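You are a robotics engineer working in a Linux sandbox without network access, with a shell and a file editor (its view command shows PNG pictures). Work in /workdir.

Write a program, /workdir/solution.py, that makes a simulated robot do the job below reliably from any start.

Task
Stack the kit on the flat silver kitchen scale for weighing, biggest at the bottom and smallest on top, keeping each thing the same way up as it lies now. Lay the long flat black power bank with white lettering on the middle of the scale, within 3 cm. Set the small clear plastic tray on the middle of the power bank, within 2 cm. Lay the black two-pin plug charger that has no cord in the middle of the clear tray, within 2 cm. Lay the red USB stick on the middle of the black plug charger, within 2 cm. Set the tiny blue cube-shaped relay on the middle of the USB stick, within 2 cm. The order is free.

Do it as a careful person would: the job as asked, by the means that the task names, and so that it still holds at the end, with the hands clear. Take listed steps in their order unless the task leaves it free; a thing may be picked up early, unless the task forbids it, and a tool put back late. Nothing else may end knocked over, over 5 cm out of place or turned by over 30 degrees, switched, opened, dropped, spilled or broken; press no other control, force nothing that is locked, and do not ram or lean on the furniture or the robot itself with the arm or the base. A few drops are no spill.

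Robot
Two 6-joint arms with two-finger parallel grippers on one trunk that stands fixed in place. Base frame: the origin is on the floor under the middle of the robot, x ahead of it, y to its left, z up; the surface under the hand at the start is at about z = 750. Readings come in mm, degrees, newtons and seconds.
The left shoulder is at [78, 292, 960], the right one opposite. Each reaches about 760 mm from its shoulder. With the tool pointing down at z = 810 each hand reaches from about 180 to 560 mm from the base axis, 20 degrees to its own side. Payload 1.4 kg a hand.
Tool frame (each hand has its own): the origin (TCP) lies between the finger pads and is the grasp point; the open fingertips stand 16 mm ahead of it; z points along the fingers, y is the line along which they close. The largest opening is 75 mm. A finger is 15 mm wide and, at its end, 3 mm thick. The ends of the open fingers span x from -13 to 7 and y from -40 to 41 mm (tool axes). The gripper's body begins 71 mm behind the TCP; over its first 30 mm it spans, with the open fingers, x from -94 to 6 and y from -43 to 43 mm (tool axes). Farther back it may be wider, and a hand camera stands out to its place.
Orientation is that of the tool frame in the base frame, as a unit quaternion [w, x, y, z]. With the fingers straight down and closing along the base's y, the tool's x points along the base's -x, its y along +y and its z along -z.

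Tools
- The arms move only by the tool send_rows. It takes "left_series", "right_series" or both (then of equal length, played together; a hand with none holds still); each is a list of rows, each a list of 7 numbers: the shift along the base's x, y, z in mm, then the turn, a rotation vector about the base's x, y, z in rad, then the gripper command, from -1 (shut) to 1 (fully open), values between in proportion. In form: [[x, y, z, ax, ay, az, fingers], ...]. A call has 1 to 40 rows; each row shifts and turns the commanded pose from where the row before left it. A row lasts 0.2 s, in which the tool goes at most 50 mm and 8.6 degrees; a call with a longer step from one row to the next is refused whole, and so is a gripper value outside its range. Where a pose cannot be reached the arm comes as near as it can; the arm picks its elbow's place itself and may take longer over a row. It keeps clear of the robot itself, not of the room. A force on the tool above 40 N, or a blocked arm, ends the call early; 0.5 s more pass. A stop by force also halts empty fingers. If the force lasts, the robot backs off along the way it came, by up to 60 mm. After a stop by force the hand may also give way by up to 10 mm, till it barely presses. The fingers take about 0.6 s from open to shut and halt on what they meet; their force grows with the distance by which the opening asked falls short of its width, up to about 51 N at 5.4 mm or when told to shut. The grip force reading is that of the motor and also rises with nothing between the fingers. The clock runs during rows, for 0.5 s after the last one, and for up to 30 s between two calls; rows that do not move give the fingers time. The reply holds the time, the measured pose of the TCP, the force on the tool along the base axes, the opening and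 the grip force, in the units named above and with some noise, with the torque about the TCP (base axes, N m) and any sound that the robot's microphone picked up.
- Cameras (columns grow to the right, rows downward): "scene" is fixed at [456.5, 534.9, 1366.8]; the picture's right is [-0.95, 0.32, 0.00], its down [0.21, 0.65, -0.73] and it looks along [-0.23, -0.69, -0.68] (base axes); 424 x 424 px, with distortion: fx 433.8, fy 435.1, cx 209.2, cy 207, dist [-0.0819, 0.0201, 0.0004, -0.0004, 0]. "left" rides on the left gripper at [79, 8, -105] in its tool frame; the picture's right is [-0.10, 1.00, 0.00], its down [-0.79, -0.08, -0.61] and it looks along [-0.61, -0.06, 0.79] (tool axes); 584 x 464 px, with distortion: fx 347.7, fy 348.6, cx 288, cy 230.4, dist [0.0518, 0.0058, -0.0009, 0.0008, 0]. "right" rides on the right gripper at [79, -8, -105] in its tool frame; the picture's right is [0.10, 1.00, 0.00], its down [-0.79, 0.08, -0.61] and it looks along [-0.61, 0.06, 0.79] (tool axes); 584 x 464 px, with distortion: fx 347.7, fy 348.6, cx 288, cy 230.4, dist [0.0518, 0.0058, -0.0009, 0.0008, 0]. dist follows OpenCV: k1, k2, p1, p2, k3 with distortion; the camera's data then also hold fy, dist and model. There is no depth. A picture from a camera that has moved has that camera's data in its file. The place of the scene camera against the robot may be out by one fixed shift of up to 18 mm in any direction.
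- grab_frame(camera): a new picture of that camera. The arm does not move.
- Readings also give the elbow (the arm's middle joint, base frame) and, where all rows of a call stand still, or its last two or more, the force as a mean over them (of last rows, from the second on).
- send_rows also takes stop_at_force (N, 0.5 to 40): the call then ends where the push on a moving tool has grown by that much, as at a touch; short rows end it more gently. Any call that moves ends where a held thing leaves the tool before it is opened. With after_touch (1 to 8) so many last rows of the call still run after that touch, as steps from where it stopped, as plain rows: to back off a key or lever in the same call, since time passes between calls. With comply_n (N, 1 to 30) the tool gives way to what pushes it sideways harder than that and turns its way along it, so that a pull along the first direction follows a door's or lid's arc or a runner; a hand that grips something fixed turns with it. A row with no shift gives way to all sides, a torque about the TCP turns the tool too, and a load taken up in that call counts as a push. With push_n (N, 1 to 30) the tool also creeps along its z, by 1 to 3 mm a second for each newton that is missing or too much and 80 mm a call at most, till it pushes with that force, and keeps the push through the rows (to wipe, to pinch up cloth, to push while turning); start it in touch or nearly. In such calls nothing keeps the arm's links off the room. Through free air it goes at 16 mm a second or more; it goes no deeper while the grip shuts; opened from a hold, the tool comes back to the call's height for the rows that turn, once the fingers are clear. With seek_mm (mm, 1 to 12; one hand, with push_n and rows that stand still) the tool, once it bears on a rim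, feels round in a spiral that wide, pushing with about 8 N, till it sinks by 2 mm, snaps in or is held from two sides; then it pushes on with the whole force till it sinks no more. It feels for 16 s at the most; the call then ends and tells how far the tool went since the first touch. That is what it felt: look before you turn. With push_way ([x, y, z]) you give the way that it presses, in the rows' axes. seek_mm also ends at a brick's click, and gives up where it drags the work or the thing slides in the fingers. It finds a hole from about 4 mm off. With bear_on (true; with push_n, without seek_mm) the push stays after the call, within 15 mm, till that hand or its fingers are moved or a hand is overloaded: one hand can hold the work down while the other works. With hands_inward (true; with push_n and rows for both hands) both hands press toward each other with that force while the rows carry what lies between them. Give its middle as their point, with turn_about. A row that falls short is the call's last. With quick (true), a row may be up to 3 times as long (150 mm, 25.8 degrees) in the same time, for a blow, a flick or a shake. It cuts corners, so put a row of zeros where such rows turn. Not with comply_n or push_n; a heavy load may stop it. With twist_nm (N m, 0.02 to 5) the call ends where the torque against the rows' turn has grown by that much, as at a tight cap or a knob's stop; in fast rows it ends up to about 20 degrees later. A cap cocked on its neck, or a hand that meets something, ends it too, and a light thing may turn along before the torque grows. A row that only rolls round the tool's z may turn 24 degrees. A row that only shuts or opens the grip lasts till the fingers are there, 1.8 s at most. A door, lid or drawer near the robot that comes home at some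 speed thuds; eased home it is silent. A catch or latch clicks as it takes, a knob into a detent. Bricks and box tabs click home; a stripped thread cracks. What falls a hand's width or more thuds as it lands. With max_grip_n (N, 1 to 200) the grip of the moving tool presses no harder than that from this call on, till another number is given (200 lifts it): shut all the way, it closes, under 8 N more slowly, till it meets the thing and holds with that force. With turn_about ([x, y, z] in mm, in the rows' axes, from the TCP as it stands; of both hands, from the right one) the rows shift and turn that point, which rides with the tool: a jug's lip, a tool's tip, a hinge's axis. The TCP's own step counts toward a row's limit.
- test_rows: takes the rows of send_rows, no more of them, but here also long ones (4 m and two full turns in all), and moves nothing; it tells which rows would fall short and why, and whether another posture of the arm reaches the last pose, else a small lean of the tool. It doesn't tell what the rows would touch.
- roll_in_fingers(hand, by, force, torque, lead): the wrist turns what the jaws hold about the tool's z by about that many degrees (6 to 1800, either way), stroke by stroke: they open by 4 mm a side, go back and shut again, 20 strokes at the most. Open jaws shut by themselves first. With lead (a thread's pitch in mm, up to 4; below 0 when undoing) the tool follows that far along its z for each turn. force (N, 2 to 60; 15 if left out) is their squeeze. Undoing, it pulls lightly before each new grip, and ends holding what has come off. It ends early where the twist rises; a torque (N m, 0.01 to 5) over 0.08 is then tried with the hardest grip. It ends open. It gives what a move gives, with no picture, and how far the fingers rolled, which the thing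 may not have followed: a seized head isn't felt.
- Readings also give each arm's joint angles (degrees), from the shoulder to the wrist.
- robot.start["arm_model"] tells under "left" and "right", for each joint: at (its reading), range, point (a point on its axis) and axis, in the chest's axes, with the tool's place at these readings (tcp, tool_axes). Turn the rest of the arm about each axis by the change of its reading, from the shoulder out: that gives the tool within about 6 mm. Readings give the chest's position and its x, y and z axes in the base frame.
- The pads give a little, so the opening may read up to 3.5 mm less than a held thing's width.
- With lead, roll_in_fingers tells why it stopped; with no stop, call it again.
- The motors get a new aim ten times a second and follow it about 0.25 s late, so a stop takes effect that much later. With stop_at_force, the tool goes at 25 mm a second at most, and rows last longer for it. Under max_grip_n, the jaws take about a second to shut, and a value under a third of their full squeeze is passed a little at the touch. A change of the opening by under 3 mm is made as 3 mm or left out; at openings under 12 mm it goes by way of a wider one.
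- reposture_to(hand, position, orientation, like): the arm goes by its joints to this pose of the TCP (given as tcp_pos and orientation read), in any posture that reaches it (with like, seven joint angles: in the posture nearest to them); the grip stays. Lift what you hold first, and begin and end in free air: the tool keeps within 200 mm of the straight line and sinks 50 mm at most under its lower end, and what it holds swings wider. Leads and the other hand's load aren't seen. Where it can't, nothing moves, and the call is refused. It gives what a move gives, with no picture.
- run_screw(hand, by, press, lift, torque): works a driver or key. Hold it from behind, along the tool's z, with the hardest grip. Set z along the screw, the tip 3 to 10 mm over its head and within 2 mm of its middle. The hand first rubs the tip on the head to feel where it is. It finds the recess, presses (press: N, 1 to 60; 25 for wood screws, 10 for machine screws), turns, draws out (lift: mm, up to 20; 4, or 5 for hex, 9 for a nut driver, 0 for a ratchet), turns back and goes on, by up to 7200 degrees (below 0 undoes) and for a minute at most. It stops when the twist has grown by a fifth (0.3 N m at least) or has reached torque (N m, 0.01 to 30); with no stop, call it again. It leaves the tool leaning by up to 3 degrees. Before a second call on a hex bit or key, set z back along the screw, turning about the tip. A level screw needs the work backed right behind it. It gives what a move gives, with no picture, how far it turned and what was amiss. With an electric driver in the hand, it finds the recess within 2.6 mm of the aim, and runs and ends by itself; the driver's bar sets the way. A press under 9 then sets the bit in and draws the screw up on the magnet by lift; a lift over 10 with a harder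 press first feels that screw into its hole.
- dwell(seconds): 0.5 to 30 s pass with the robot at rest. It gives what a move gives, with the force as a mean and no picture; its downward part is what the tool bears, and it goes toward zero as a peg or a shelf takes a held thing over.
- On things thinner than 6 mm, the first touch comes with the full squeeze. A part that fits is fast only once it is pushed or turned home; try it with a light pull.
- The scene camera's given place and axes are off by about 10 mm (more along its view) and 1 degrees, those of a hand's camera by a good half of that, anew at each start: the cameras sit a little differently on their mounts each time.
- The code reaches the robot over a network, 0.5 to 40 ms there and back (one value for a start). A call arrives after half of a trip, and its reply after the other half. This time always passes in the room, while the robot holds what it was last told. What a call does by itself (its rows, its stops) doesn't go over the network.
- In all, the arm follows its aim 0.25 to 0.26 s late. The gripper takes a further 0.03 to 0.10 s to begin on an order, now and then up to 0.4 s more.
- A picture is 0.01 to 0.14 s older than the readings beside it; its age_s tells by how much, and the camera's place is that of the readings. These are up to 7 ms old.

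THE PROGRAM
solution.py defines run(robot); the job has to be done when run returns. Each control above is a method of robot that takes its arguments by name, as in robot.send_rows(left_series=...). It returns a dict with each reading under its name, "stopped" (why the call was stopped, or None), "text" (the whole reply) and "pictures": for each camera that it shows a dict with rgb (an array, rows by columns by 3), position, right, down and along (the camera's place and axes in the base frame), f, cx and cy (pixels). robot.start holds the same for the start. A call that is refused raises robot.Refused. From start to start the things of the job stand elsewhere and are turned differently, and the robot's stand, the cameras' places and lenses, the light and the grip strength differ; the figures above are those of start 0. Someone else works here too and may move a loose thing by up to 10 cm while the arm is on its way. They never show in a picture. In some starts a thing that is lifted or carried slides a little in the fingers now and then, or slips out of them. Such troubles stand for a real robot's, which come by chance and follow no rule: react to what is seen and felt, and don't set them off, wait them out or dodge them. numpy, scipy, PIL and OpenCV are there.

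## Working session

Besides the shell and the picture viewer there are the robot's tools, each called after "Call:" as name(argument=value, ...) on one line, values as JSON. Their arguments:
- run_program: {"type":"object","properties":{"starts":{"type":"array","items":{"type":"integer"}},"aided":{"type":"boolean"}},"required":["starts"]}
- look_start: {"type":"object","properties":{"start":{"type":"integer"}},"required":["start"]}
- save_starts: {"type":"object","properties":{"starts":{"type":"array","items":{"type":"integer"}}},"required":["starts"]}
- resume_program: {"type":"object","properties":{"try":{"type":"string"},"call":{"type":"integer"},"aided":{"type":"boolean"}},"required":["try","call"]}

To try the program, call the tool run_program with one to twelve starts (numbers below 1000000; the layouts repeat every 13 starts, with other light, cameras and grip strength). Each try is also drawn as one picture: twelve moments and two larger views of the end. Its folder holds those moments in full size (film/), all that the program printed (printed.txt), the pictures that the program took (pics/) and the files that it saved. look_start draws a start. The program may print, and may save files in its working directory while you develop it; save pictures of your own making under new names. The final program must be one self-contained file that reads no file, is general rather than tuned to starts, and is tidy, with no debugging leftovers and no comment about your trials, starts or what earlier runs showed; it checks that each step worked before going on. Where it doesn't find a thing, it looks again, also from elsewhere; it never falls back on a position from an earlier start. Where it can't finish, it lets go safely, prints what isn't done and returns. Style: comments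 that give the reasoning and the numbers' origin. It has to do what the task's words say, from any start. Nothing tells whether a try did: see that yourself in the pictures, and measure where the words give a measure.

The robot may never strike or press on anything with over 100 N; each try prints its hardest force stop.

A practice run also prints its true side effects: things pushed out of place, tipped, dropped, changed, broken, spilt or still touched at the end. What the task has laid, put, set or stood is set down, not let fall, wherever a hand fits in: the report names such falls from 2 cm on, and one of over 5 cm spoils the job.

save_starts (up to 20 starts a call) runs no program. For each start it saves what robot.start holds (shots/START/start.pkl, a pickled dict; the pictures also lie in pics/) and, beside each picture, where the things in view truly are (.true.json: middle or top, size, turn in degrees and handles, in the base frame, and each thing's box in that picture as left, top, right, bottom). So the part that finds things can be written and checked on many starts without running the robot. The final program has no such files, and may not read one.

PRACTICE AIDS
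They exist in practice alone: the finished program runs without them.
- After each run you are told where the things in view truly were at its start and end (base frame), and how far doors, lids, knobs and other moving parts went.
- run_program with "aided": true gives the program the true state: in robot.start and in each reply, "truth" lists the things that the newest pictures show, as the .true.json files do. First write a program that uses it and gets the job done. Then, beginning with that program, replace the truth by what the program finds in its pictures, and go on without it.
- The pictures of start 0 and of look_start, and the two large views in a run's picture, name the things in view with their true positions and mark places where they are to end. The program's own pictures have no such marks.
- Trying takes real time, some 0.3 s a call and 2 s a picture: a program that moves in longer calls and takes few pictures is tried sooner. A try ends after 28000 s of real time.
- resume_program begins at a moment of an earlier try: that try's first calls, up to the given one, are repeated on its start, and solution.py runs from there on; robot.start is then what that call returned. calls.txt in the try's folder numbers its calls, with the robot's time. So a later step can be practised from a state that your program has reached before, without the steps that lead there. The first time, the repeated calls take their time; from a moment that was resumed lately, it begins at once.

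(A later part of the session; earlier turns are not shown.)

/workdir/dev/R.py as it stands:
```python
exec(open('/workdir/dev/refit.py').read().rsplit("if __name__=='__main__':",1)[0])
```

Call:
run_program(starts=[110,111,112,113,114,115,116,117,118,119,120,122], aided=true)

```text
start 110: the program ran to its end; ended at 661 s after 383 calls; force stops 0; side effects: none; picture: runs/020_start110/film.png
truly, at the start (base frame, mm): power bank middle [517.0, 69.0, 758.0], turned -90.0 degrees; kitchen scale middle [451.0, -206.0, 759.0], turned 7.0 degrees; small clear tray middle [557.0, 197.0, 762.0], turned -90.0 degrees; plug charger middle [396.0, 90.0, 762.0], turned -90.0 degrees; usb stick middle [454.0, 345.0, 754.0], turned -90.0 degrees; relay middle [629.0, 247.0, 758.0], turned 58.0 degrees; wide clear box lid middle [525.0, 531.0, 928.0], turned -89.0 degrees; wide clear box middle [525.0, 531.0, 850.0], turned -89.0 degrees; kitchen scale tare button middle [516.0, -285.0, 769.0], slid to -0.0 (shut 0.0, open 2.0); pliers middle [700.0, 175.0, 758.0], turned -76.0 degrees; keypad double zero key middle [694.0, 302.0, 770.0], slid to -0.0 (shut 0.0, open 3.0); keypad dot key middle [694.0, 321.0, 770.0], slid to -0.0 (shut 0.0, open 3.0); keypad zero key middle [694.0, 350.0, 770.0], slid to -0.0 (shut 0.0, open 3.0); keypad ok key middle [713.0, 302.0, 770.0], slid to -0.0 (shut 0.0, open 3.0); forward arrow key middle [693.0, 383.0, 770.0], slid to -0.0 (shut 0.0, open 3.0); keypad three key middle [713.0, 321.0, 770.0], slid to -0.0 (shut 0.0, open 3.0)
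truly, at the end (base frame, mm): power bank middle [450.0, -203.0, 776.0], turned 7.0 degrees; kitchen scale middle [451.0, -206.0, 759.0], turned 7.0 degrees; small clear tray middle [451.0, -203.0, 796.0], turned -83.0 degrees; plug charger middle [452.0, -206.0, 800.0], turned -83.0 degrees; usb stick middle [453.0, -205.0, 816.0], turned -83.0 degrees; relay middle [452.0, -203.0, 829.0], turned 97.0 degrees; wide clear box lid middle [525.0, 531.0, 928.0], turned -89.0 degrees; kitchen scale tare button middle [516.0, -285.0, 769.0], slid to -0.0 (shut 0.0, open 2.0); wide clear box middle [525.0, 531.0, 850.0], turned -89.0 degrees
truly, parts that move: kitchen scale tare button slides from 0 (shut) to 2 (open) mm: -0 at the start, -0 to -0 on the way, -0 at the end; keypad double zero key slides from 0 (shut) to 3 (open) mm: -0 at the start, -0 to -0 on the way, -0 at the end; keypad dot key slides from 0 (shut) to 3 (open) mm: -0 at the start, -0 to -0 on the way, -0 at the end; keypad zero key slides from 0 (shut) to 3 (open) mm: -0 at the start, -0 to -0 on the way, -0 at the end; keypad ok key slides from 0 (shut) to 3 (open) mm: -0 at the start, -0 to -0 on the way, -0 at the end; forward arrow key slides from 0 (shut) to 3 (open) mm: -0 at the start, -0 to -0 on the way, -0 at the end; keypad three key slides from 0 (shut) to 3 (open) mm: -0 at the start, -0 to -0 on the way, -0 at the end; keypad two key slides from 0 (shut) to 3 (open) mm: -0 at the start, -0 to -0 on the way, -0 at the end
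Trouble: the left arm stopped: stopped in row 5 (left hand): the held thing left the tool; the commanded pose is now the measured one

start 111: the program ran to its end; ended at 570 s after 337 calls; force stops 0; side effects: none; picture: runs/020_start111/film.png
truly, at the start (base frame, mm): power bank middle [379.0, 63.0, 758.0], turned -90.0 degrees; kitchen scale middle [414.0, -127.0, 759.0], turned 108.0 degrees; small clear tray middle [477.0, 183.0, 762.0], turned -90.0 degrees; plug charger middle [355.0, 175.0, 762.0], turned -90.0 degrees; usb stick middle [304.0, 256.0, 754.0], turned -90.0 degrees; relay middle [514.0, 378.0, 758.0], turned 24.0 degrees; circuit board middle [605.0, -445.0, 762.0], turned -86.0 degrees; wide clear box lid middle [425.0, 581.0, 928.0], turned -89.0 degrees; steel dish middle [632.0, -320.0, 766.0], turned -90.0 degrees; wide clear box middle [425.0, 581.0, 850.0], turned -89.0 degrees; charger switch middle [660.0, -222.0, 774.0], turned to -0.0 degrees (shut 0.0, open 40.0); cell charger middle [625.0, -185.0, 764.0], turned -95.0 degrees; circuit board middle [715.0, -425.0, 762.0], turned -103.0 degrees; keypad double zero key middle [594.0, 352.0, 770.0], slid to -0.0 (shut 0.0, open 3.0); keypad dot key middle [594.0, 371.0, 770.0], slid to -0.0 (shut 0.0, open 3.0); keypad zero key middle [594.0, 400.0, 770.0], slid to -0.0 (shut 0.0, open 3.0)
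truly, at the end (base frame, mm): power bank middle [416.0, -127.0, 776.0], turned -72.0 degrees; kitchen scale middle [414.0, -127.0, 759.0], turned 108.0 degrees; small clear tray middle [415.0, -128.0, 796.0], turned 18.0 degrees; plug charger middle [419.0, -129.0, 800.0], turned 18.0 degrees; usb stick middle [412.0, -131.0, 816.0], turned -162.0 degrees; relay middle [415.0, -129.0, 829.0], turned 108.0 degrees; wide clear box lid middle [425.0, 581.0, 928.0], turned -89.0 degrees; wide clear box middle [425.0, 581.0, 850.0], turned -89.0 degrees
truly, parts that move: charger switch turns from 0 (shut) to 40 (open) degrees: -0 at the start, -0 to -0 on the way, -0 at the end; keypad double zero key slides from 0 (shut) to 3 (open) mm: -0 at the start, -0 to -0 on the way, -0 at the end; keypad dot key slides from 0 (shut) to 3 (open) mm: -0 at the start, -0 to -0 on the way, -0 at the end; keypad zero key slides from 0 (shut) to 3 (open) mm: -0 at the start, -0 to -0 on the way, -0 at the end; kitchen scale tare button slides from 0 (shut) to 2 (open) mm: -0 at the start, -0 to -0 on the way, -0 at the end; keypad ok key slides from 0 (shut) to 3 (open) mm: -0 at the start, -0 to -0 on the way, -0 at the end; keypad three key slides from 0 (shut) to 3 (open) mm: -0 at the start, -0 to -0 on the way, -0 at the end; forward arrow key slides from 0 (shut) to 3 (open) mm: -0 at the start, -0 to -0 on the way, -0 at the end

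start 112: the program ran to its end; ended at 476 s after 275 calls; force stops 0; side effects: none; picture: runs/020_start112/film.png
truly, at the start (base frame, mm): power bank middle [380.0, -40.0, 758.0], turned -90.0 degrees; kitchen scale middle [380.0, -220.0, 759.0], turned -90.0 degrees; small clear tray middle [440.0, 100.0, 762.0], turned -90.0 degrees; plug charger middle [320.0, 80.0, 762.0], turned -90.0 degrees; usb stick middle [300.0, 190.0, 754.0], turned -90.0 degrees; relay middle [410.0, 210.0, 758.0], turned -90.0 degrees; wide clear box lid middle [375.0, 481.0, 928.0], turned -89.0 degrees; wide clear box middle [374.0, 481.0, 850.0], turned -89.0 degrees; keypad double zero key middle [544.0, 252.0, 770.0], slid to -0.0 (shut 0.0, open 3.0); keypad dot key middle [544.0, 271.0, 770.0], slid to -0.0 (shut 0.0, open 3.0); keypad zero key middle [543.0, 300.0, 770.0], slid to -0.0 (shut 0.0, open 3.0); forward arrow key middle [543.0, 333.0, 770.0], slid to -0.0 (shut 0.0, open 3.0); keypad ok key middle [563.0, 253.0, 770.0], slid to -0.0 (shut 0.0, open 3.0); keypad three key middle [563.0, 272.0, 770.0], slid to -0.0 (shut 0.0, open 3.0); keypad two key middle [563.0, 291.0, 770.0], slid to -0.0 (shut 0.0, open 3.0); down arrow key middle [543.0, 352.0, 770.0], slid to -0.0 (shut 0.0, open 3.0)
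truly, at the end (base frame, mm): power bank middle [382.0, -220.0, 776.0], turned -90.0 degrees; kitchen scale middle [380.0, -220.0, 759.0], turned -90.0 degrees; small clear tray middle [381.0, -220.0, 796.0], turned -1.0 degrees; plug charger middle [386.0, -218.0, 800.0], turned -1.0 degrees; usb stick middle [385.0, -218.0, 816.0], turned -1.0 degrees; relay middle [382.0, -220.0, 829.0], turned 89.0 degrees; wide clear box middle [374.0, 481.0, 850.0], turned -89.0 degrees; kitchen scale tare button middle [294.0, -275.0, 769.0], slid to -0.0 (shut 0.0, open 2.0); keypad zero key middle [543.0, 300.0, 770.0], slid to -0.0 (shut 0.0, open 3.0); keypad dot key middle [544.0, 271.0, 770.0], slid to -0.0 (shut 0.0, open 3.0); keypad double zero key middle [544.0, 252.0, 770.0], slid to -0.0 (shut 0.0, open 3.0); keypad two key middle [563.0, 291.0, 770.0], slid to -0.0 (shut 0.0, open 3.0); keypad three key middle [563.0, 272.0, 770.0], slid to -0.0 (shut 0.0, open 3.0); keypad ok key middle [563.0, 253.0, 770.0], slid to -0.0 (shut 0.0, open 3.0); steel dish middle [582.0, -420.0, 766.0], turned -90.0 degrees
truly, parts that move: keypad double zero key slides from 0 (shut) to 3 (open) mm: -0 at the start, -0 to -0 on the way, -0 at the end; keypad dot key slides from 0 (shut) to 3 (open) mm: -0 at the start, -0 to -0 on the way, -0 at the end; keypad zero key slides from 0 (shut) to 3 (open) mm: -0 at the start, -0 to -0 on the way, -0 at the end; forward arrow key slides from 0 (shut) to 3 (open) mm: -0 at the start, -0 to -0 on the way, -0 at the end; keypad ok key slides from 0 (shut) to 3 (open) mm: -0 at the start, -0 to -0 on the way, -0 at the end; keypad three key slides from 0 (shut) to 3 (open) mm: -0 at the start, -0 to -0 on the way, -0 at the end; keypad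 two key slides from 0 (shut) to 3 (open) mm: -0 at the start, -0 to -0 on the way, -0 at the end; down arrow key slides from 0 (shut) to 3 (open) mm: -0 at the start, -0 to -0 on the way, -0 at the end

start 113: the program ran to its end; ended at 510 s after 318 calls; force stops 0; side effects: none; picture: runs/020_start113/film.png
truly, at the start (base frame, mm): power bank middle [430.0, -40.0, 758.0], turned -90.0 degrees; kitchen scale middle [430.0, -220.0, 759.0], turned -90.0 degrees; small clear tray middle [490.0, 100.0, 762.0], turned -90.0 degrees; plug charger middle [370.0, 80.0, 762.0], turned -90.0 degrees; usb stick middle [350.0, 190.0, 754.0], turned -90.0 degrees; relay middle [460.0, 210.0, 758.0], turned -90.0 degrees; kitchen scale tare button middle [344.0, -275.0, 769.0], slid to -0.0 (shut 0.0, open 2.0); wide clear box lid middle [425.0, 481.0, 928.0], turned -89.0 degrees; keypad double zero key middle [594.0, 252.0, 770.0], slid to -0.0 (shut 0.0, open 3.0); keypad dot key middle [594.0, 271.0, 770.0], slid to -0.0 (shut 0.0, open 3.0); wide clear box middle [425.0, 481.0, 850.0], turned -89.0 degrees; pliers middle [600.0, 125.0, 758.0], turned -76.0 degrees; keypad zero key middle [594.0, 300.0, 770.0], slid to -0.0 (shut 0.0, open 3.0); keypad ok key middle [613.0, 253.0, 770.0], slid to -0.0 (shut 0.0, open 3.0); keypad three key middle [613.0, 272.0, 770.0], slid to -0.0 (shut 0.0, open 3.0); forward arrow key middle [593.0, 333.0, 770.0], slid to -0.0 (shut 0.0, open 3.0)
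truly, at the end (base frame, mm): power bank middle [430.0, -220.0, 776.0], turned -90.0 degrees; kitchen scale middle [430.0, -220.0, 759.0], turned -90.0 degrees; small clear tray middle [429.0, -221.0, 796.0], turned 0.0 degrees; plug charger middle [432.0, -220.0, 800.0], turned 0.0 degrees; usb stick middle [425.0, -219.0, 816.0], turned -180.0 degrees; relay middle [429.0, -220.0, 829.0], turned 180.0 degrees; wide clear box lid middle [425.0, 481.0, 928.0], turned -89.0 degrees; kitchen scale tare button middle [344.0, -275.0, 769.0], slid to -0.0 (shut 0.0, open 2.0); wide clear box middle [425.0, 481.0, 850.0], turned -89.0 degrees; long light string middle [461.0, 629.0, 964.0]
truly, parts that move: kitchen scale tare button slides from 0 (shut) to 2 (open) mm: -0 at the start, -0 to -0 on the way, -0 at the end; keypad double zero key slides from 0 (shut) to 3 (open) mm: -0 at the start, -0 to -0 on the way, -0 at the end; keypad dot key slides from 0 (shut) to 3 (open) mm: -0 at the start, -0 to -0 on the way, -0 at the end; keypad zero key slides from 0 (shut) to 3 (open) mm: -0 at the start, -0 to -0 on the way, -0 at the end; keypad ok key slides from 0 (shut) to 3 (open) mm: -0 at the start, -0 to -0 on the way, -0 at the end; keypad three key slides from 0 (shut) to 3 (open) mm: -0 at the start, -0 to -0 on the way, -0 at the end; forward arrow key slides from 0 (shut) to 3 (open) mm: -0 at the start, -0 to -0 on the way, -0 at the end; charger switch turns from 0 (shut) to 40 (open) degrees: -0 at the start, -0 to -0 on the way, -0 at the end

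start 114: the program ran to its end; ended at 529 s after 318 calls; force stops 0; side effects: none; picture: runs/020_start114/film.png
truly, at the start (base frame, mm): power bank middle [370.0, 25.0, 758.0], turned -90.0 degrees; kitchen scale middle [424.0, -223.0, 759.0], turned 95.0 degrees; small clear tray middle [512.0, 192.0, 762.0], turned -90.0 degrees; plug charger middle [320.0, 239.0, 762.0], turned -90.0 degrees; usb stick middle [293.0, 163.0, 754.0], turned -90.0 degrees; relay middle [426.0, 247.0, 758.0], turned -33.0 degrees; pliers middle [600.0, 225.0, 758.0], turned -76.0 degrees; keypad double zero key middle [594.0, 352.0, 770.0], slid to -0.0 (shut 0.0, open 3.0); keypad dot key middle [594.0, 371.0, 770.0], slid to -0.0 (shut 0.0, open 3.0); wide clear box lid middle [425.0, 581.0, 928.0], turned -89.0 degrees; keypad ok key middle [613.0, 353.0, 770.0], slid to -0.0 (shut 0.0, open 3.0); keypad three key middle [613.0, 372.0, 770.0], slid to -0.0 (shut 0.0, open 3.0); wide clear box middle [425.0, 581.0, 850.0], turned -89.0 degrees; keypad equals key middle [632.0, 353.0, 770.0], slid to -0.0 (shut 0.0, open 3.0); keypad six key middle [632.0, 372.0, 770.0], slid to -0.0 (shut 0.0, open 3.0); kitchen scale tare button middle [505.0, -161.0, 769.0], slid to -0.0 (shut 0.0, open 2.0)
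truly, at the end (base frame, mm): power bank middle [425.0, -223.0, 776.0], turned -85.0 degrees; kitchen scale middle [424.0, -223.0, 759.0], turned 95.0 degrees; small clear tray middle [426.0, -222.0, 796.0], turned -176.0 degrees; plug charger middle [423.0, -222.0, 800.0], turned -176.0 degrees; usb stick middle [422.0, -222.0, 816.0], turned -177.0 degrees; relay middle [425.0, -223.0, 829.0], turned -87.0 degrees; wide clear box lid middle [425.0, 581.0, 928.0], turned -89.0 degrees; wide clear box middle [425.0, 581.0, 850.0], turned -89.0 degrees
truly, parts that move: keypad double zero key slides from 0 (shut) to 3 (open) mm: -0 at the start, -0 to -0 on the way, -0 at the end; keypad dot key slides from 0 (shut) to 3 (open) mm: -0 at the start, -0 to -0 on the way, -0 at the end; keypad ok key slides from 0 (shut) to 3 (open) mm: -0 at the start, -0 to -0 on the way, -0 at the end; keypad three key slides from 0 (shut) to 3 (open) mm: -0 at the start, -0 to -0 on the way, -0 at the end; keypad equals key slides from 0 (shut) to 3 (open) mm: -0 at the start, -0 to -0 on the way, -0 at the end; keypad six key slides from 0 (shut) to 3 (open) mm: -0 at the start, -0 to -0 on the way, -0 at the end; kitchen scale tare button slides from 0 (shut) to 2 (open) mm: -0 at the start, -0 to -0 on the way, -0 at the end; charger switch turns from 0 (shut) to 40 (open) degrees: -0 at the start, -0 to -0 on the way, -0 at the end
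Trouble: the USB stick lies otherwise than was planned for

start 115: the program ran to its end; ended at 588 s after 342 calls; force stops 0; side effects: none; picture: runs/020_start115/film.png
truly, at the start (base frame, mm): power bank middle [468.0, -4.0, 758.0], turned -90.0 degrees; kitchen scale middle [379.0, -262.0, 759.0], turned 173.0 degrees; small clear tray middle [465.0, 191.0, 762.0], turned -90.0 degrees; plug charger middle [403.0, 101.0, 762.0], turned -90.0 degrees; usb stick middle [293.0, 299.0, 754.0], turned -90.0 degrees; relay middle [373.0, 303.0, 758.0], turned -65.0 degrees; wide clear box lid middle [425.0, 531.0, 928.0], turned -89.0 degrees; wide clear box middle [425.0, 531.0, 850.0], turned -89.0 degrees; keypad zero key middle [594.0, 350.0, 770.0], slid to -0.0 (shut 0.0, open 3.0); keypad dot key middle [594.0, 321.0, 770.0], slid to -0.0 (shut 0.0, open 3.0); forward arrow key middle [593.0, 383.0, 770.0], slid to -0.0 (shut 0.0, open 3.0); keypad double zero key middle [594.0, 302.0, 770.0], slid to -0.0 (shut 0.0, open 3.0); down arrow key middle [593.0, 402.0, 770.0], slid to -0.0 (shut 0.0, open 3.0); back arrow key middle [592.0, 421.0, 770.0], slid to -0.0 (shut 0.0, open 3.0); kitchen scale tare button middle [335.0, -170.0, 769.0], slid to -0.0 (shut 0.0, open 2.0); keypad two key middle [613.0, 341.0, 770.0], slid to -0.0 (shut 0.0, open 3.0)
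truly, at the end (base frame, mm): power bank middle [379.0, -261.0, 776.0], turned -7.0 degrees; kitchen scale middle [379.0, -262.0, 759.0], turned 173.0 degrees; small clear tray middle [379.0, -263.0, 796.0], turned -97.0 degrees; plug charger middle [380.0, -266.0, 800.0], turned -98.0 degrees; usb stick middle [380.0, -260.0, 816.0], turned 83.0 degrees; relay middle [380.0, -264.0, 829.0], turned 83.0 degrees; wide clear box lid middle [425.0, 531.0, 928.0], turned -89.0 degrees; wide clear box middle [425.0, 531.0, 850.0], turned -89.0 degrees; kitchen scale tare button middle [335.0, -170.0, 769.0], slid to -0.0 (shut 0.0, open 2.0)
truly, parts that move: keypad zero key slides from 0 (shut) to 3 (open) mm: -0 at the start, -0 to -0 on the way, -0 at the end; keypad dot key slides from 0 (shut) to 3 (open) mm: -0 at the start, -0 to -0 on the way, -0 at the end; forward arrow key slides from 0 (shut) to 3 (open) mm: -0 at the start, -0 to -0 on the way, -0 at the end; keypad double zero key slides from 0 (shut) to 3 (open) mm: -0 at the start, -0 to -0 on the way, -0 at the end; down arrow key slides from 0 (shut) to 3 (open) mm: -0 at the start, -0 to -0 on the way, -0 at the end; back arrow key slides from 0 (shut) to 3 (open) mm: -0 at the start, -0 to -0 on the way, -0 at the end; kitchen scale tare button slides from 0 (shut) to 2 (open) mm: -0 at the start, -0 to -0 on the way, -0 at the end; keypad two key slides from 0 (shut) to 3 (open) mm: -0 at the start, -0 to -0 on the way, -0 at the end
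Trouble: the right arm stopped: stopped in row 8 (right hand): the held thing left the tool; the commanded pose is now the measured one

start 116: the program ran to its end; ended at 384 s after 216 calls; force stops 0; side effects: none; picture: runs/020_start116/film.png
truly, at the start (base frame, mm): power bank middle [411.0, -225.0, 758.0], turned -90.0 degrees; kitchen scale middle [406.0, -465.0, 759.0], turned 8.0 degrees; small clear tray middle [428.0, 8.0, 762.0], turned -90.0 degrees; plug charger middle [299.0, -115.0, 762.0], turned -90.0 degrees; usb stick middle [324.0, -39.0, 754.0], turned -90.0 degrees; relay middle [470.0, 166.0, 758.0], turned -6.0 degrees; wide clear box lid middle [425.0, 381.0, 928.0], turned -89.0 degrees; kitchen scale tare button middle [472.0, -543.0, 769.0], slid to -0.0 (shut 0.0, open 2.0); pliers middle [600.0, 25.0, 758.0], turned -76.0 degrees; test button middle [627.0, -289.0, 769.0], slid to -0.0 (shut 0.0, open 3.0); rechargeable cell middle [617.0, -177.0, 761.0], turned -106.0 degrees; keypad double zero key middle [594.0, 152.0, 770.0], slid to -0.0 (shut 0.0, open 3.0); cell tester middle [632.0, -268.0, 764.0], turned -81.0 degrees; keypad dot key middle [594.0, 171.0, 770.0], slid to -0.0 (shut 0.0, open 3.0); wide clear box middle [424.0, 381.0, 850.0], turned -89.0 degrees; rechargeable cell middle [624.0, -153.0, 761.0], turned -100.0 degrees
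truly, at the end (base frame, mm): power bank middle [407.0, -468.0, 776.0], turned -172.0 degrees; kitchen scale middle [406.0, -465.0, 759.0], turned 8.0 degrees; small clear tray middle [405.0, -468.0, 796.0], turned 97.0 degrees; plug charger middle [402.0, -472.0, 800.0], turned -85.0 degrees; usb stick middle [401.0, -465.0, 816.0], turned 98.0 degrees; relay middle [401.0, -468.0, 829.0], turned -83.0 degrees; wide clear box lid middle [425.0, 381.0, 928.0], turned -89.0 degrees; wide clear box middle [424.0, 381.0, 850.0], turned -89.0 degrees; long light string middle [460.0, 529.0, 964.0]; kitchen scale tare button middle [472.0, -543.0, 769.0], slid to -0.0 (shut 0.0, open 2.0)
truly, parts that move: kitchen scale tare button slides from 0 (shut) to 2 (open) mm: -0 at the start, -0 to -0 on the way, -0 at the end; test button slides from 0 (shut) to 3 (open) mm: -0 at the start, -0 to -0 on the way, -0 at the end; keypad double zero key slides from 0 (shut) to 3 (open) mm: -0 at the start, -0 to -0 on the way, -0 at the end; keypad dot key slides from 0 (shut) to 3 (open) mm: -0 at the start, -0 to -0 on the way, -0 at the end; keypad ok key slides from 0 (shut) to 3 (open) mm: -0 at the start, -0 to -0 on the way, -0 at the end; keypad equals key slides from 0 (shut) to 3 (open) mm: -0 at the start, -0 to -0 on the way, -0 at the end; keypad plus key slides from 0 (shut) to 3 (open) mm: -0 at the start, -0 to -0 on the way, -0 at the end; keypad zero key slides from 0 (shut) to 3 (open) mm: -0 at the start, -0 to -0 on the way, -0 at the end

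start 117: the program ran to its end; ended at 495 s after 278 calls; force stops 0; side effects: none; picture: runs/020_start117/film.png
truly, at the start (base frame, mm): power bank middle [430.0, -40.0, 758.0], turned -90.0 degrees; kitchen scale middle [430.0, -220.0, 759.0], turned -90.0 degrees; small clear tray middle [490.0, 100.0, 762.0], turned -90.0 degrees; plug charger middle [370.0, 80.0, 762.0], turned -90.0 degrees; usb stick middle [350.0, 190.0, 754.0], turned -90.0 degrees; relay middle [460.0, 210.0, 758.0], turned -90.0 degrees; kitchen scale tare button middle [344.0, -275.0, 769.0], slid to -0.0 (shut 0.0, open 2.0); wide clear box lid middle [425.0, 481.0, 928.0], turned -89.0 degrees; wide clear box middle [424.0, 481.0, 850.0], turned -89.0 degrees; circuit board middle [605.0, -545.0, 762.0], turned -86.0 degrees; steel dish middle [632.0, -420.0, 766.0], turned -90.0 degrees; keypad double zero key middle [594.0, 252.0, 770.0], slid to -0.0 (shut 0.0, open 3.0); keypad dot key middle [594.0, 271.0, 770.0], slid to -0.0 (shut 0.0, open 3.0); keypad zero key middle [593.0, 300.0, 770.0], slid to -0.0 (shut 0.0, open 3.0); forward arrow key middle [593.0, 333.0, 770.0], slid to -0.0 (shut 0.0, open 3.0); keypad ok key middle [613.0, 253.0, 770.0], slid to -0.0 (shut 0.0, open 3.0)
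truly, at the end (base frame, mm): power bank middle [430.0, -222.0, 776.0], turned 180.0 degrees; kitchen scale middle [430.0, -220.0, 759.0], turned -90.0 degrees; small clear tray middle [430.0, -221.0, 796.0], turned 90.0 degrees; plug charger middle [433.0, -225.0, 800.0], turned -90.0 degrees; usb stick middle [433.0, -223.0, 816.0], turned -90.0 degrees; relay middle [434.0, -219.0, 829.0], turned -90.0 degrees; kitchen scale tare button middle [344.0, -275.0, 769.0], slid to -0.0 (shut 0.0, open 2.0); wide clear box middle [424.0, 481.0, 850.0], turned -89.0 degrees
truly, parts that move: kitchen scale tare button slides from 0 (shut) to 2 (open) mm: -0 at the start, -0 to -0 on the way, -0 at the end; keypad double zero key slides from 0 (shut) to 3 (open) mm: -0 at the start, -0 to -0 on the way, -0 at the end; keypad dot key slides from 0 (shut) to 3 (open) mm: -0 at the start, -0 to -0 on the way, -0 at the end; keypad zero key slides from 0 (shut) to 3 (open) mm: -0 at the start, -0 to -0 on the way, -0 at the end; forward arrow key slides from 0 (shut) to 3 (open) mm: -0 at the start, -0 to -0 on the way, -0 at the end; keypad ok key slides from 0 (shut) to 3 (open) mm: -0 at the start, -0 to -0 on the way, -0 at the end; charger switch turns from 0 (shut) to 40 (open) degrees: -0 at the start, -0 to -0 on the way, -0 at the end; test button slides from 0 (shut) to 3 (open) mm: -0 at the start, -0 to -0 on the way, -0 at the end
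Trouble: the plug charger is not where it was

start 118: the program ran to its end; ended at 542 s after 309 calls; force stops 0; side effects: none; picture: runs/020_start118/film.png
truly, at the start (base frame, mm): power bank middle [380.0, 60.0, 758.0], turned -90.0 degrees; kitchen scale middle [380.0, -120.0, 759.0], turned -90.0 degrees; small clear tray middle [440.0, 200.0, 762.0], turned -90.0 degrees; plug charger middle [320.0, 180.0, 762.0], turned -90.0 degrees; usb stick middle [300.0, 290.0, 754.0], turned -90.0 degrees; relay middle [410.0, 310.0, 758.0], turned -90.0 degrees; circuit board middle [555.0, -445.0, 762.0], turned -86.0 degrees; wide clear box lid middle [375.0, 581.0, 928.0], turned -89.0 degrees; steel dish middle [582.0, -320.0, 766.0], turned -90.0 degrees; kitchen scale tare button middle [294.0, -175.0, 769.0], slid to -0.0 (shut 0.0, open 2.0); wide clear box middle [375.0, 581.0, 850.0], turned -89.0 degrees; cell charger middle [575.0, -185.0, 764.0], turned -95.0 degrees; circuit board middle [665.0, -425.0, 762.0], turned -103.0 degrees; flux brush middle [705.0, -348.0, 756.0], turned -162.0 degrees; iron rest middle [609.0, -620.0, 778.0], turned -90.0 degrees; keypad dot key middle [544.0, 371.0, 770.0], slid to -0.0 (shut 0.0, open 3.0)
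truly, at the end (base frame, mm): power bank middle [382.0, -119.0, 776.0], turned -90.0 degrees; kitchen scale middle [380.0, -120.0, 759.0], turned -90.0 degrees; small clear tray middle [381.0, -120.0, 796.0], turned -180.0 degrees; plug charger middle [377.0, -123.0, 800.0], turned -179.0 degrees; usb stick middle [377.0, -123.0, 816.0], turned -178.0 degrees; relay middle [381.0, -124.0, 829.0], turned -179.0 degrees; kitchen scale tare button middle [294.0, -175.0, 769.0], slid to -0.0 (shut 0.0, open 2.0); wide clear box middle [375.0, 581.0, 850.0], turned -89.0 degrees; keypad double zero key middle [544.0, 352.0, 770.0], slid to -0.0 (shut 0.0, open 3.0); circuit board middle [555.0, -445.0, 762.0], turned -86.0 degrees; pliers middle [550.0, 225.0, 758.0], turned -76.0 degrees
truly, parts that move: kitchen scale tare button slides from 0 (shut) to 2 (open) mm: -0 at the start, -0 to -0 on the way, -0 at the end; keypad dot key slides from 0 (shut) to 3 (open) mm: -0 at the start, -0 to -0 on the way, -0 at the end; keypad double zero key slides from 0 (shut) to 3 (open) mm: -0 at the start, -0 to -0 on the way, -0 at the end; keypad zero key slides from 0 (shut) to 3 (open) mm: -0 at the start, -0 to -0 on the way, -0 at the end; forward arrow key slides from 0 (shut) to 3 (open) mm: -0 at the start, -0 to -0 on the way, -0 at the end; down arrow key slides from 0 (shut) to 3 (open) mm: -0 at the start, -0 to -0 on the way, -0 at the end; back arrow key slides from 0 (shut) to 3 (open) mm: -0 at the start, -0 to -0 on the way, -0 at the end; keypad ok key slides from 0 (shut) to 3 (open) mm: -0 at the start, -0 to -0 on the way, -0 at the end

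start 119: the program ran to its end; ended at 654 s after 381 calls; force stops 0; side effects: none; picture: runs/020_start119/film.png
truly, at the start (base frame, mm): power bank middle [529.0, 56.0, 758.0], turned -90.0 degrees; kitchen scale middle [447.0, -156.0, 759.0], turned -41.0 degrees; small clear tray middle [488.0, 214.0, 762.0], turned -90.0 degrees; plug charger middle [371.0, 106.0, 762.0], turned -90.0 degrees; usb stick middle [403.0, 270.0, 754.0], turned -90.0 degrees; relay middle [427.0, 424.0, 758.0], turned -88.0 degrees; kitchen scale tare button middle [433.0, -257.0, 769.0], slid to -0.0 (shut 0.0, open 2.0); circuit board middle [655.0, -445.0, 762.0], turned -86.0 degrees; steel dish middle [682.0, -320.0, 766.0], turned -90.0 degrees; wide clear box lid middle [475.0, 581.0, 928.0], turned -89.0 degrees; cell charger middle [675.0, -185.0, 764.0], turned -95.0 degrees; charger switch middle [710.0, -222.0, 774.0], turned to -0.0 degrees (shut 0.0, open 40.0); circuit board middle [765.0, -425.0, 762.0], turned -103.0 degrees; solder reel middle [735.0, -525.0, 773.0], turned -90.0 degrees; solder reel stand middle [760.0, -525.0, 775.0], turned -83.0 degrees; brass wool pot middle [645.0, -710.0, 768.0], turned -90.0 degrees
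truly, at the end (base frame, mm): power bank middle [450.0, -159.0, 776.0], turned -131.0 degrees; kitchen scale middle [447.0, -156.0, 759.0], turned -41.0 degrees; small clear tray middle [449.0, -158.0, 796.0], turned 139.0 degrees; plug charger middle [453.0, -159.0, 800.0], turned -41.0 degrees; usb stick middle [448.0, -156.0, 816.0], turned 139.0 degrees; relay middle [450.0, -158.0, 829.0], turned 139.0 degrees; wide clear box lid middle [475.0, 581.0, 928.0], turned -89.0 degrees; kitchen scale tare button middle [433.0, -257.0, 769.0], slid to -0.0 (shut 0.0, open 2.0); wide clear box middle [475.0, 581.0, 850.0], turned -89.0 degrees
truly, parts that move: kitchen scale tare button slides from 0 (shut) to 2 (open) mm: -0 at the start, -0 to -0 on the way, -0 at the end; charger switch turns from 0 (shut) to 40 (open) degrees: -0 at the start, -0 to -0 on the way, -0 at the end; keypad double zero key slides from 0 (shut) to 3 (open) mm: -0 at the start, -0 to -0 on the way, -0 at the end; keypad dot key slides from 0 (shut) to 3 (open) mm: -0 at the start, -0 to -0 on the way, -0 at the end; keypad ok key slides from 0 (shut) to 3 (open) mm: -0 at the start, -0 to -0 on the way, -0 at the end; keypad zero key slides from 0 (shut) to 3 (open) mm: -0 at the start, -0 to -0 on the way, -0 at the end; keypad three key slides from 0 (shut) to 3 (open) mm: -0 at the start, -0 to -0 on the way, -0 at the end; forward arrow key slides from 0 (shut) to 3 (open) mm: -0 at the start, -0 to -0 on the way, -0 at the end
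Trouble: the right arm stopped: stopped in row 10 (right hand): the held thing left the tool; the commanded pose is now the measured one
Trouble: the right arm stopped: stopped in row 6 (right hand): the held thing left the tool; the commanded pose is now the measured one

start 120: the program ran to its end; ended at 646 s after 382 calls; force stops 0; side effects: none; picture: runs/020_start120/film.png
truly, at the start (base frame, mm): power bank middle [480.0, 10.0, 758.0], turned -90.0 degrees; kitchen scale middle [480.0, -170.0, 759.0], turned -90.0 degrees; small clear tray middle [540.0, 150.0, 762.0], turned -90.0 degrees; plug charger middle [420.0, 130.0, 762.0], turned -90.0 degrees; usb stick middle [400.0, 240.0, 754.0], turned -90.0 degrees; relay middle [510.0, 260.0, 758.0], turned -90.0 degrees; wide clear box lid middle [475.0, 531.0, 928.0], turned -89.0 degrees; wide clear box middle [475.0, 531.0, 850.0], turned -89.0 degrees; keypad double zero key middle [644.0, 302.0, 770.0], slid to -0.0 (shut 0.0, open 3.0); keypad dot key middle [644.0, 321.0, 770.0], slid to -0.0 (shut 0.0, open 3.0); kitchen scale tare button middle [394.0, -225.0, 769.0], slid to -0.0 (shut 0.0, open 2.0); keypad zero key middle [644.0, 350.0, 770.0], slid to -0.0 (shut 0.0, open 3.0); forward arrow key middle [643.0, 383.0, 770.0], slid to -0.0 (shut 0.0, open 3.0); keypad ok key middle [663.0, 303.0, 770.0], slid to -0.0 (shut 0.0, open 3.0); keypad three key middle [663.0, 322.0, 770.0], slid to -0.0 (shut 0.0, open 3.0); down arrow key middle [643.0, 402.0, 770.0], slid to -0.0 (shut 0.0, open 3.0)
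truly, at the end (base frame, mm): power bank middle [481.0, -171.0, 776.0], turned -90.0 degrees; kitchen scale middle [480.0, -170.0, 759.0], turned -90.0 degrees; small clear tray middle [482.0, -170.0, 796.0], turned 180.0 degrees; plug charger middle [478.0, -172.0, 800.0], turned 180.0 degrees; usb stick middle [480.0, -172.0, 816.0], turned -180.0 degrees; relay middle [483.0, -172.0, 829.0], turned -90.0 degrees; wide clear box lid middle [475.0, 531.0, 928.0], turned -89.0 degrees; kitchen scale tare button middle [394.0, -225.0, 769.0], slid to -0.0 (shut 0.0, open 2.0); wide clear box middle [475.0, 531.0, 850.0], turned -89.0 degrees
truly, parts that move: keypad double zero key slides from 0 (shut) to 3 (open) mm: -0 at the start, -0 to -0 on the way, -0 at the end; keypad dot key slides from 0 (shut) to 3 (open) mm: -0 at the start, -0 to -0 on the way, -0 at the end; kitchen scale tare button slides from 0 (shut) to 2 (open) mm: -0 at the start, -0 to -0 on the way, -0 at the end; keypad zero key slides from 0 (shut) to 3 (open) mm: -0 at the start, -0 to -0 on the way, -0 at the end; forward arrow key slides from 0 (shut) to 3 (open) mm: -0 at the start, -0 to -0 on the way, -0 at the end; keypad ok key slides from 0 (shut) to 3 (open) mm: -0 at the start, -0 to -0 on the way, -0 at the end; keypad three key slides from 0 (shut) to 3 (open) mm: -0 at the start, -0 to -0 on the way, -0 at the end; down arrow key slides from 0 (shut) to 3 (open) mm: -0 at the start, -0 to -0 on the way, -0 at the end
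Trouble: the power bank is not where it was
Trouble: the right arm stopped: stopped in row 6 (right hand): the held thing left the tool; the commanded pose is now the measured one

start 122: the program ran to its end; ended at 534 s after 312 calls; force stops 0; side effects: none; picture: runs/020_start122/film.png
truly, at the start (base frame, mm): power bank middle [420.0, 21.0, 758.0], turned -90.0 degrees; kitchen scale middle [445.0, -193.0, 759.0], turned 126.0 degrees; small clear tray middle [563.0, 93.0, 762.0], turned -90.0 degrees; plug charger middle [437.0, 204.0, 762.0], turned -90.0 degrees; usb stick middle [352.0, 234.0, 754.0], turned -90.0 degrees; relay middle [540.0, 286.0, 758.0], turned 152.0 degrees; wide clear box lid middle [475.0, 531.0, 928.0], turned -89.0 degrees; wide clear box middle [474.0, 531.0, 850.0], turned -89.0 degrees; circuit board middle [655.0, -495.0, 762.0], turned -86.0 degrees; keypad double zero key middle [644.0, 302.0, 770.0], slid to -0.0 (shut 0.0, open 3.0); keypad dot key middle [644.0, 321.0, 770.0], slid to -0.0 (shut 0.0, open 3.0); keypad zero key middle [643.0, 350.0, 770.0], slid to -0.0 (shut 0.0, open 3.0); steel dish middle [682.0, -370.0, 766.0], turned -90.0 degrees; forward arrow key middle [643.0, 383.0, 770.0], slid to -0.0 (shut 0.0, open 3.0); keypad ok key middle [663.0, 303.0, 770.0], slid to -0.0 (shut 0.0, open 3.0); pliers middle [650.0, 175.0, 758.0], turned -76.0 degrees
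truly, at the end (base frame, mm): power bank middle [445.0, -193.0, 776.0], turned -55.0 degrees; kitchen scale middle [445.0, -193.0, 759.0], turned 126.0 degrees; small clear tray middle [444.0, -193.0, 796.0], turned -145.0 degrees; plug charger middle [442.0, -194.0, 800.0], turned -145.0 degrees; usb stick middle [443.0, -194.0, 816.0], turned -144.0 degrees; relay middle [446.0, -192.0, 829.0], turned -144.0 degrees; wide clear box lid middle [475.0, 531.0, 928.0], turned -89.0 degrees; wide clear box middle [474.0, 531.0, 850.0], turned -89.0 degrees; long light string middle [510.0, 679.0, 964.0]
truly, parts that move: keypad double zero key slides from 0 (shut) to 3 (open) mm: -0 at the start, -0 to -0 on the way, -0 at the end; keypad dot key slides from 0 (shut) to 3 (open) mm: -0 at the start, -0 to -0 on the way, -0 at the end; keypad zero key slides from 0 (shut) to 3 (open) mm: -0 at the start, -0 to -0 on the way, -0 at the end; forward arrow key slides from 0 (shut) to 3 (open) mm: -0 at the start, -0 to -0 on the way, -0 at the end; keypad ok key slides from 0 (shut) to 3 (open) mm: -0 at the start, -0 to -0 on the way, -0 at the end; kitchen scale tare button slides from 0 (shut) to 2 (open) mm: -0 at the start, -0 to -0 on the way, -0 at the end; charger switch turns from 0 (shut) to 40 (open) degrees: -0 at the start, -0 to -0 on the way, -0 at the end; keypad three key slides from 0 (shut) to 3 (open) mm: -0 at the start, -0 to -0 on the way, -0 at the end
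```

```bash
cd /workdir && export OMP_NUM_THREADS=1 && cat dev/slips.py && python dev/slips.py "0[12][0-9]*" 2>&1 | tail -50
```

```text
exec(open('/workdir/dev/R.py').read())
runs=[os.path.basename(os.path.dirname(p)) for p in sorted(glob.glob('/workdir/runs/%s/notes.pkl'%sys.argv[1]))]
for run in runs:
    d,N=load(run); L=pickle.load(open(d+'/log.pkl','rb'))
    for i,(k,a,o) in enumerate(L):
        if o.get('stopped'):
            h='left' if 'left_series' in a else 'right'; p=[n for n in N if n['kind']=='plan' and n['call']<i]
            if not p: continue
            p=p[-1]; j=max(j for j in range(i+1) if 'max_grip_n' in L[j][1]); name=TN[p['thing']][0]
            tr=[t for _,_,oo in L[i:] for t in oo.get('truth') or [] if t['name']==name][:1]
            print(run,i,p['thing'][:2],'->',(p['on'] or '--')[:2],o['stopped'][11:18],'of',len(a[h+'_series']),o['stopped'][31:55],'+%d calls %.1fs'%(i-j,o['time']-L[j][2]['time']),'moved',np.subtract(o[h+'_tcp_pos'],L[j][2][h+'_tcp_pos']).round(),[(t['centre'],t['size'],t.get('tilt')) for t in tr])
010_start21 34 po -> ki row 6 ( of 6 the held thing left the  +1 calls 2.7s moved [ 1. -0. 24.] [([378.0, -42.0, 758.0], [68.0, 140.0, 16.0], 0)]
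010_start4 378 pl -> cl row 5 ( of 11 the held thing left the  +3 calls 4.5s moved [ -3. -54.  60.] [([376.0, -142.0, 762.0], [62.0, 36.0, 24.0], 0)]
014_start4 72 cl -> -- row 11  of 24 the held thing left the  +3 calls 7.1s moved [-21. -59.  30.] [([428.0, 103.0, 762.0], [85.0, 50.0, 24.0], 0)]
014_start6 215 US -> -- row 1 ( of 3 he held thing left the t +0 calls 0.0s moved [0. 0. 0.] [([469.0, 347.0, 754.0], [58.0, 18.0, 9.0], 0)]
015_start11 40 po -> ki row 5 ( of 29 the held thing left the  +3 calls 4.5s moved [ 0. -4. 38.] [([461.0, -8.0, 758.0], [68.0, 140.0, 16.0], 0)]
015_start11 115 cl -> -- row 7 ( of 24 he held thing left the t +3 calls 5.2s moved [-16. -42.  41.] [([454.0, 171.0, 762.0], [85.0, 50.0, 24.0], 0)]
015_start7 38 po -> ki row 9 ( of 15 the held thing left the  +3 calls 6.9s moved [ 20. -97.  35.] [([385.0, 16.0, 758.0], [68.0, 140.0, 16.0], 0)]
015_start7 215 pl -> cl row 6 ( of 6 the held thing left the  +1 calls 2.5s moved [ 1. -0. 24.] [([357.0, 16.0, 762.0], [62.0, 36.0, 24.0], 0)]
016_start54 278 re -> -- row 7 ( of 31 he held thing left the t +3 calls 5.5s moved [ -2. -18. 128.] [([458.0, 344.0, 759.0], [19.0, 16.0, 16.0], 90)]
017_start66 148 pl -> cl row 11  of 12  the held thing left the +3 calls 6.0s moved [  21. -136.   77.] [([371.0, -125.0, 812.0], [62.0, 36.0, 24.0], 90)]
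017_start67 253 re -> -- row 6 ( of 26 he held thing left the t +3 calls 8.0s moved [-55. -70.  74.] [([350.0, 335.0, 759.0], [19.0, 16.0, 16.0], 90)]
017_start71 216 US -> -- row 26  of 40 the held thing left the  +3 calls 10.7s moved [ -14. -144.   41.] [([431.0, 208.0, 754.0], [58.0, 18.0, 9.0], 0)]
019_start72 43 po -> ki row 4 ( of 15 the held thing left the  +3 calls 6.3s moved [  0. -22.  31.] [([376.0, 59.0, 758.0], [68.0, 140.0, 16.0], 0)]
019_start72 121 cl -> -- row 13  of 24 the held thing left the  +3 calls 7.4s moved [-54. -87.  28.] [([432.0, 114.0, 762.0], [85.0, 50.0, 24.0], 0)]
019_start72 241 pl -> cl row 6 ( of 6 the held thing left the  +1 calls 2.2s moved [ 1. -1. 21.] [([360.0, 11.0, 762.0], [62.0, 36.0, 24.0], 0)]
019_start74 82 cl -> -- row 6 ( of 24 he held thing left the t +3 calls 4.8s moved [-18. -18.  27.] [([484.0, 100.0, 762.0], [85.0, 50.0, 24.0], 0)]
019_start75 163 pl -> cl row 12  of 15  the held thing left the +3 calls 6.4s moved [  40. -201.   74.] [([387.0, -168.0, 780.0], [62.0, 36.0, 24.0], 0)]
019_start75 186 pl -> cl row 8 ( of 8 the held thing left the  +3 calls 5.2s moved [ 38. -59.  63.] [([422.0, -228.0, 800.0], [62.0, 36.0, 24.0], 0)]
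020_start110 130 cl -> -- row 5 ( of 40 he held thing left the t +3 calls 5.0s moved [ -5. -12.  30.] [([555.0, 197.0, 762.0], [85.0, 50.0, 24.0], 0)]
020_start115 103 cl -> po row 8 ( of 23 the held thing left the  +3 calls 5.8s moved [ -3. -79.  30.] [([392.0, -46.0, 762.0], [85.0, 50.0, 24.0], 0)]
020_start119 156 pl -> cl row 10  of 24  the held thing left the +3 calls 6.8s moved [ 15. -52.  23.] [([378.0, 72.0, 762.0], [62.0, 36.0, 24.0], 0)]
020_start119 181 pl -> cl row 6 ( of 21 the held thing left the  +3 calls 5.1s moved [  5. -23.  23.] [([375.0, 82.0, 762.0], [62.0, 36.0, 24.0], 0)]
020_start120 54 po -> ki row 6 ( of 16 the held thing left the  +3 calls 4.6s moved [ 12. -46.  30.] [([404.0, 28.0, 758.0], [68.0, 140.0, 16.0], 0)]
```

```bash
cd /workdir && cat dev/R.py dev/rep.py | head -120; ls runs | wc -l; du -sh runs
```

```text
exec(open('/workdir/dev/refit.py').read().rsplit("if __name__=='__main__':",1)[0])
exec(open('/workdir/dev/h.py').read())
def load(run):
    d=glob.glob(f'/workdir/runs/{run}')[-1]; return d,pickle.load(open(d+'/notes.pkl','rb'))
def report(run,first=0,last=10**9):
    d,N=load(run); line=''
    for n in N:
        if not first<=n['call']<=last: continue
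        k=n['kind']
        if k=='plan': print(line); line='%d PLAN %s %s t%d l%d ->%s(%d,%d) '%(n['call'],n['thing'][:2],n['hand'][0],n['tilt'],n['lean'],(n['on'] or '')[:2],*n['target'][:2,3])
        elif k=='fit': line+='[%d '%n['call']+' '.join('%s%d/%d'%(t[:2],min(9,b*10),min(9,a*10)) for t,(a,b) in n['report'].items() if a>.25 and (b<.7 or line[line.find('PLAN')+5:][:2]==t[:2]))+'] '
        elif k=='settle': line+='s%d:%.1f '%(n['n'],n['left'])
        elif k=='open': line+='w%.1f '%n['width']
        elif k=='adopt': line+='adopt-%s%s '%(n['thing'][:2],'' if n['ok'] else '-NO')
        elif k=='trouble': line+='TROUBLE(%d %s) '%(n['call'],n['text'])
        elif k=='moved': line+='MOVED-%s '%n['thing'][:2]
        elif k=='pick': line+='|| '
        elif k=='end': line+='END %d cpu%d'%(n['call'],n['cpu'])
    print(line)
def pics(run,calls,cols=3,w=584,crop=None,over=True):
    d,N=load(run); L,F=logframes(d+'/log.pkl'); F={f['i']:f for f in F}; ims=[]; things={t.name:t for t in make_things()}
    for c in calls:
        f=F[c]; v=View(f['cam'],f['p'],None); rgb=f['p']['rgb']; im=(255*np.clip(rgb/np.percentile(rgb,99),0,1)**.7).astype(np.uint8); x0,y0,x1,y1=crop or (0,0,*rgb.shape[1::-1]); s=w/(x1-x0)
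        im=cv2.resize(im[y0:y1,x0:x1],None,fx=s,fy=s,interpolation=cv2.INTER_CUBIC)
        for n in [n for n in N if n['kind']=='fit' and n['call']==c][-1:] if over else []:
            for t,P in n['after']['frames'].items():
                B=apply(inverse(n['camera'])@P,things[t].body)
                if B[:,2].min()>20:
                    for u in v.outline(B,40)[1]:
                        if abs(u).max()<2000: cv2.circle(im,(int((u[0]+.5-x0)*s),int((u[1]+.5-y0)*s)),1,(0,255,0) if n['report'].get(t,(0,0))[1]>=.5 else (255,0,255),-1)
        cv2.putText(im,str(c),(4,16),0,.55,(255,255,0),1); ims.append(im)
    sheet(ims,cols,'/workdir/view/s.png',w,max(i.shape[0] for i in ims))
if __name__=='__main__':
    a=sys.argv[1:]
    if a[0]=='p': pics(a[1],eval(a[2]),**eval('dict(%s)'%(a[3] if len(a)>3 else '')))
    else:
        for r in a[0].split(','): print('==',r,end=''); report(r,*map(int,a[1:]))
95
4.8G	runs
```

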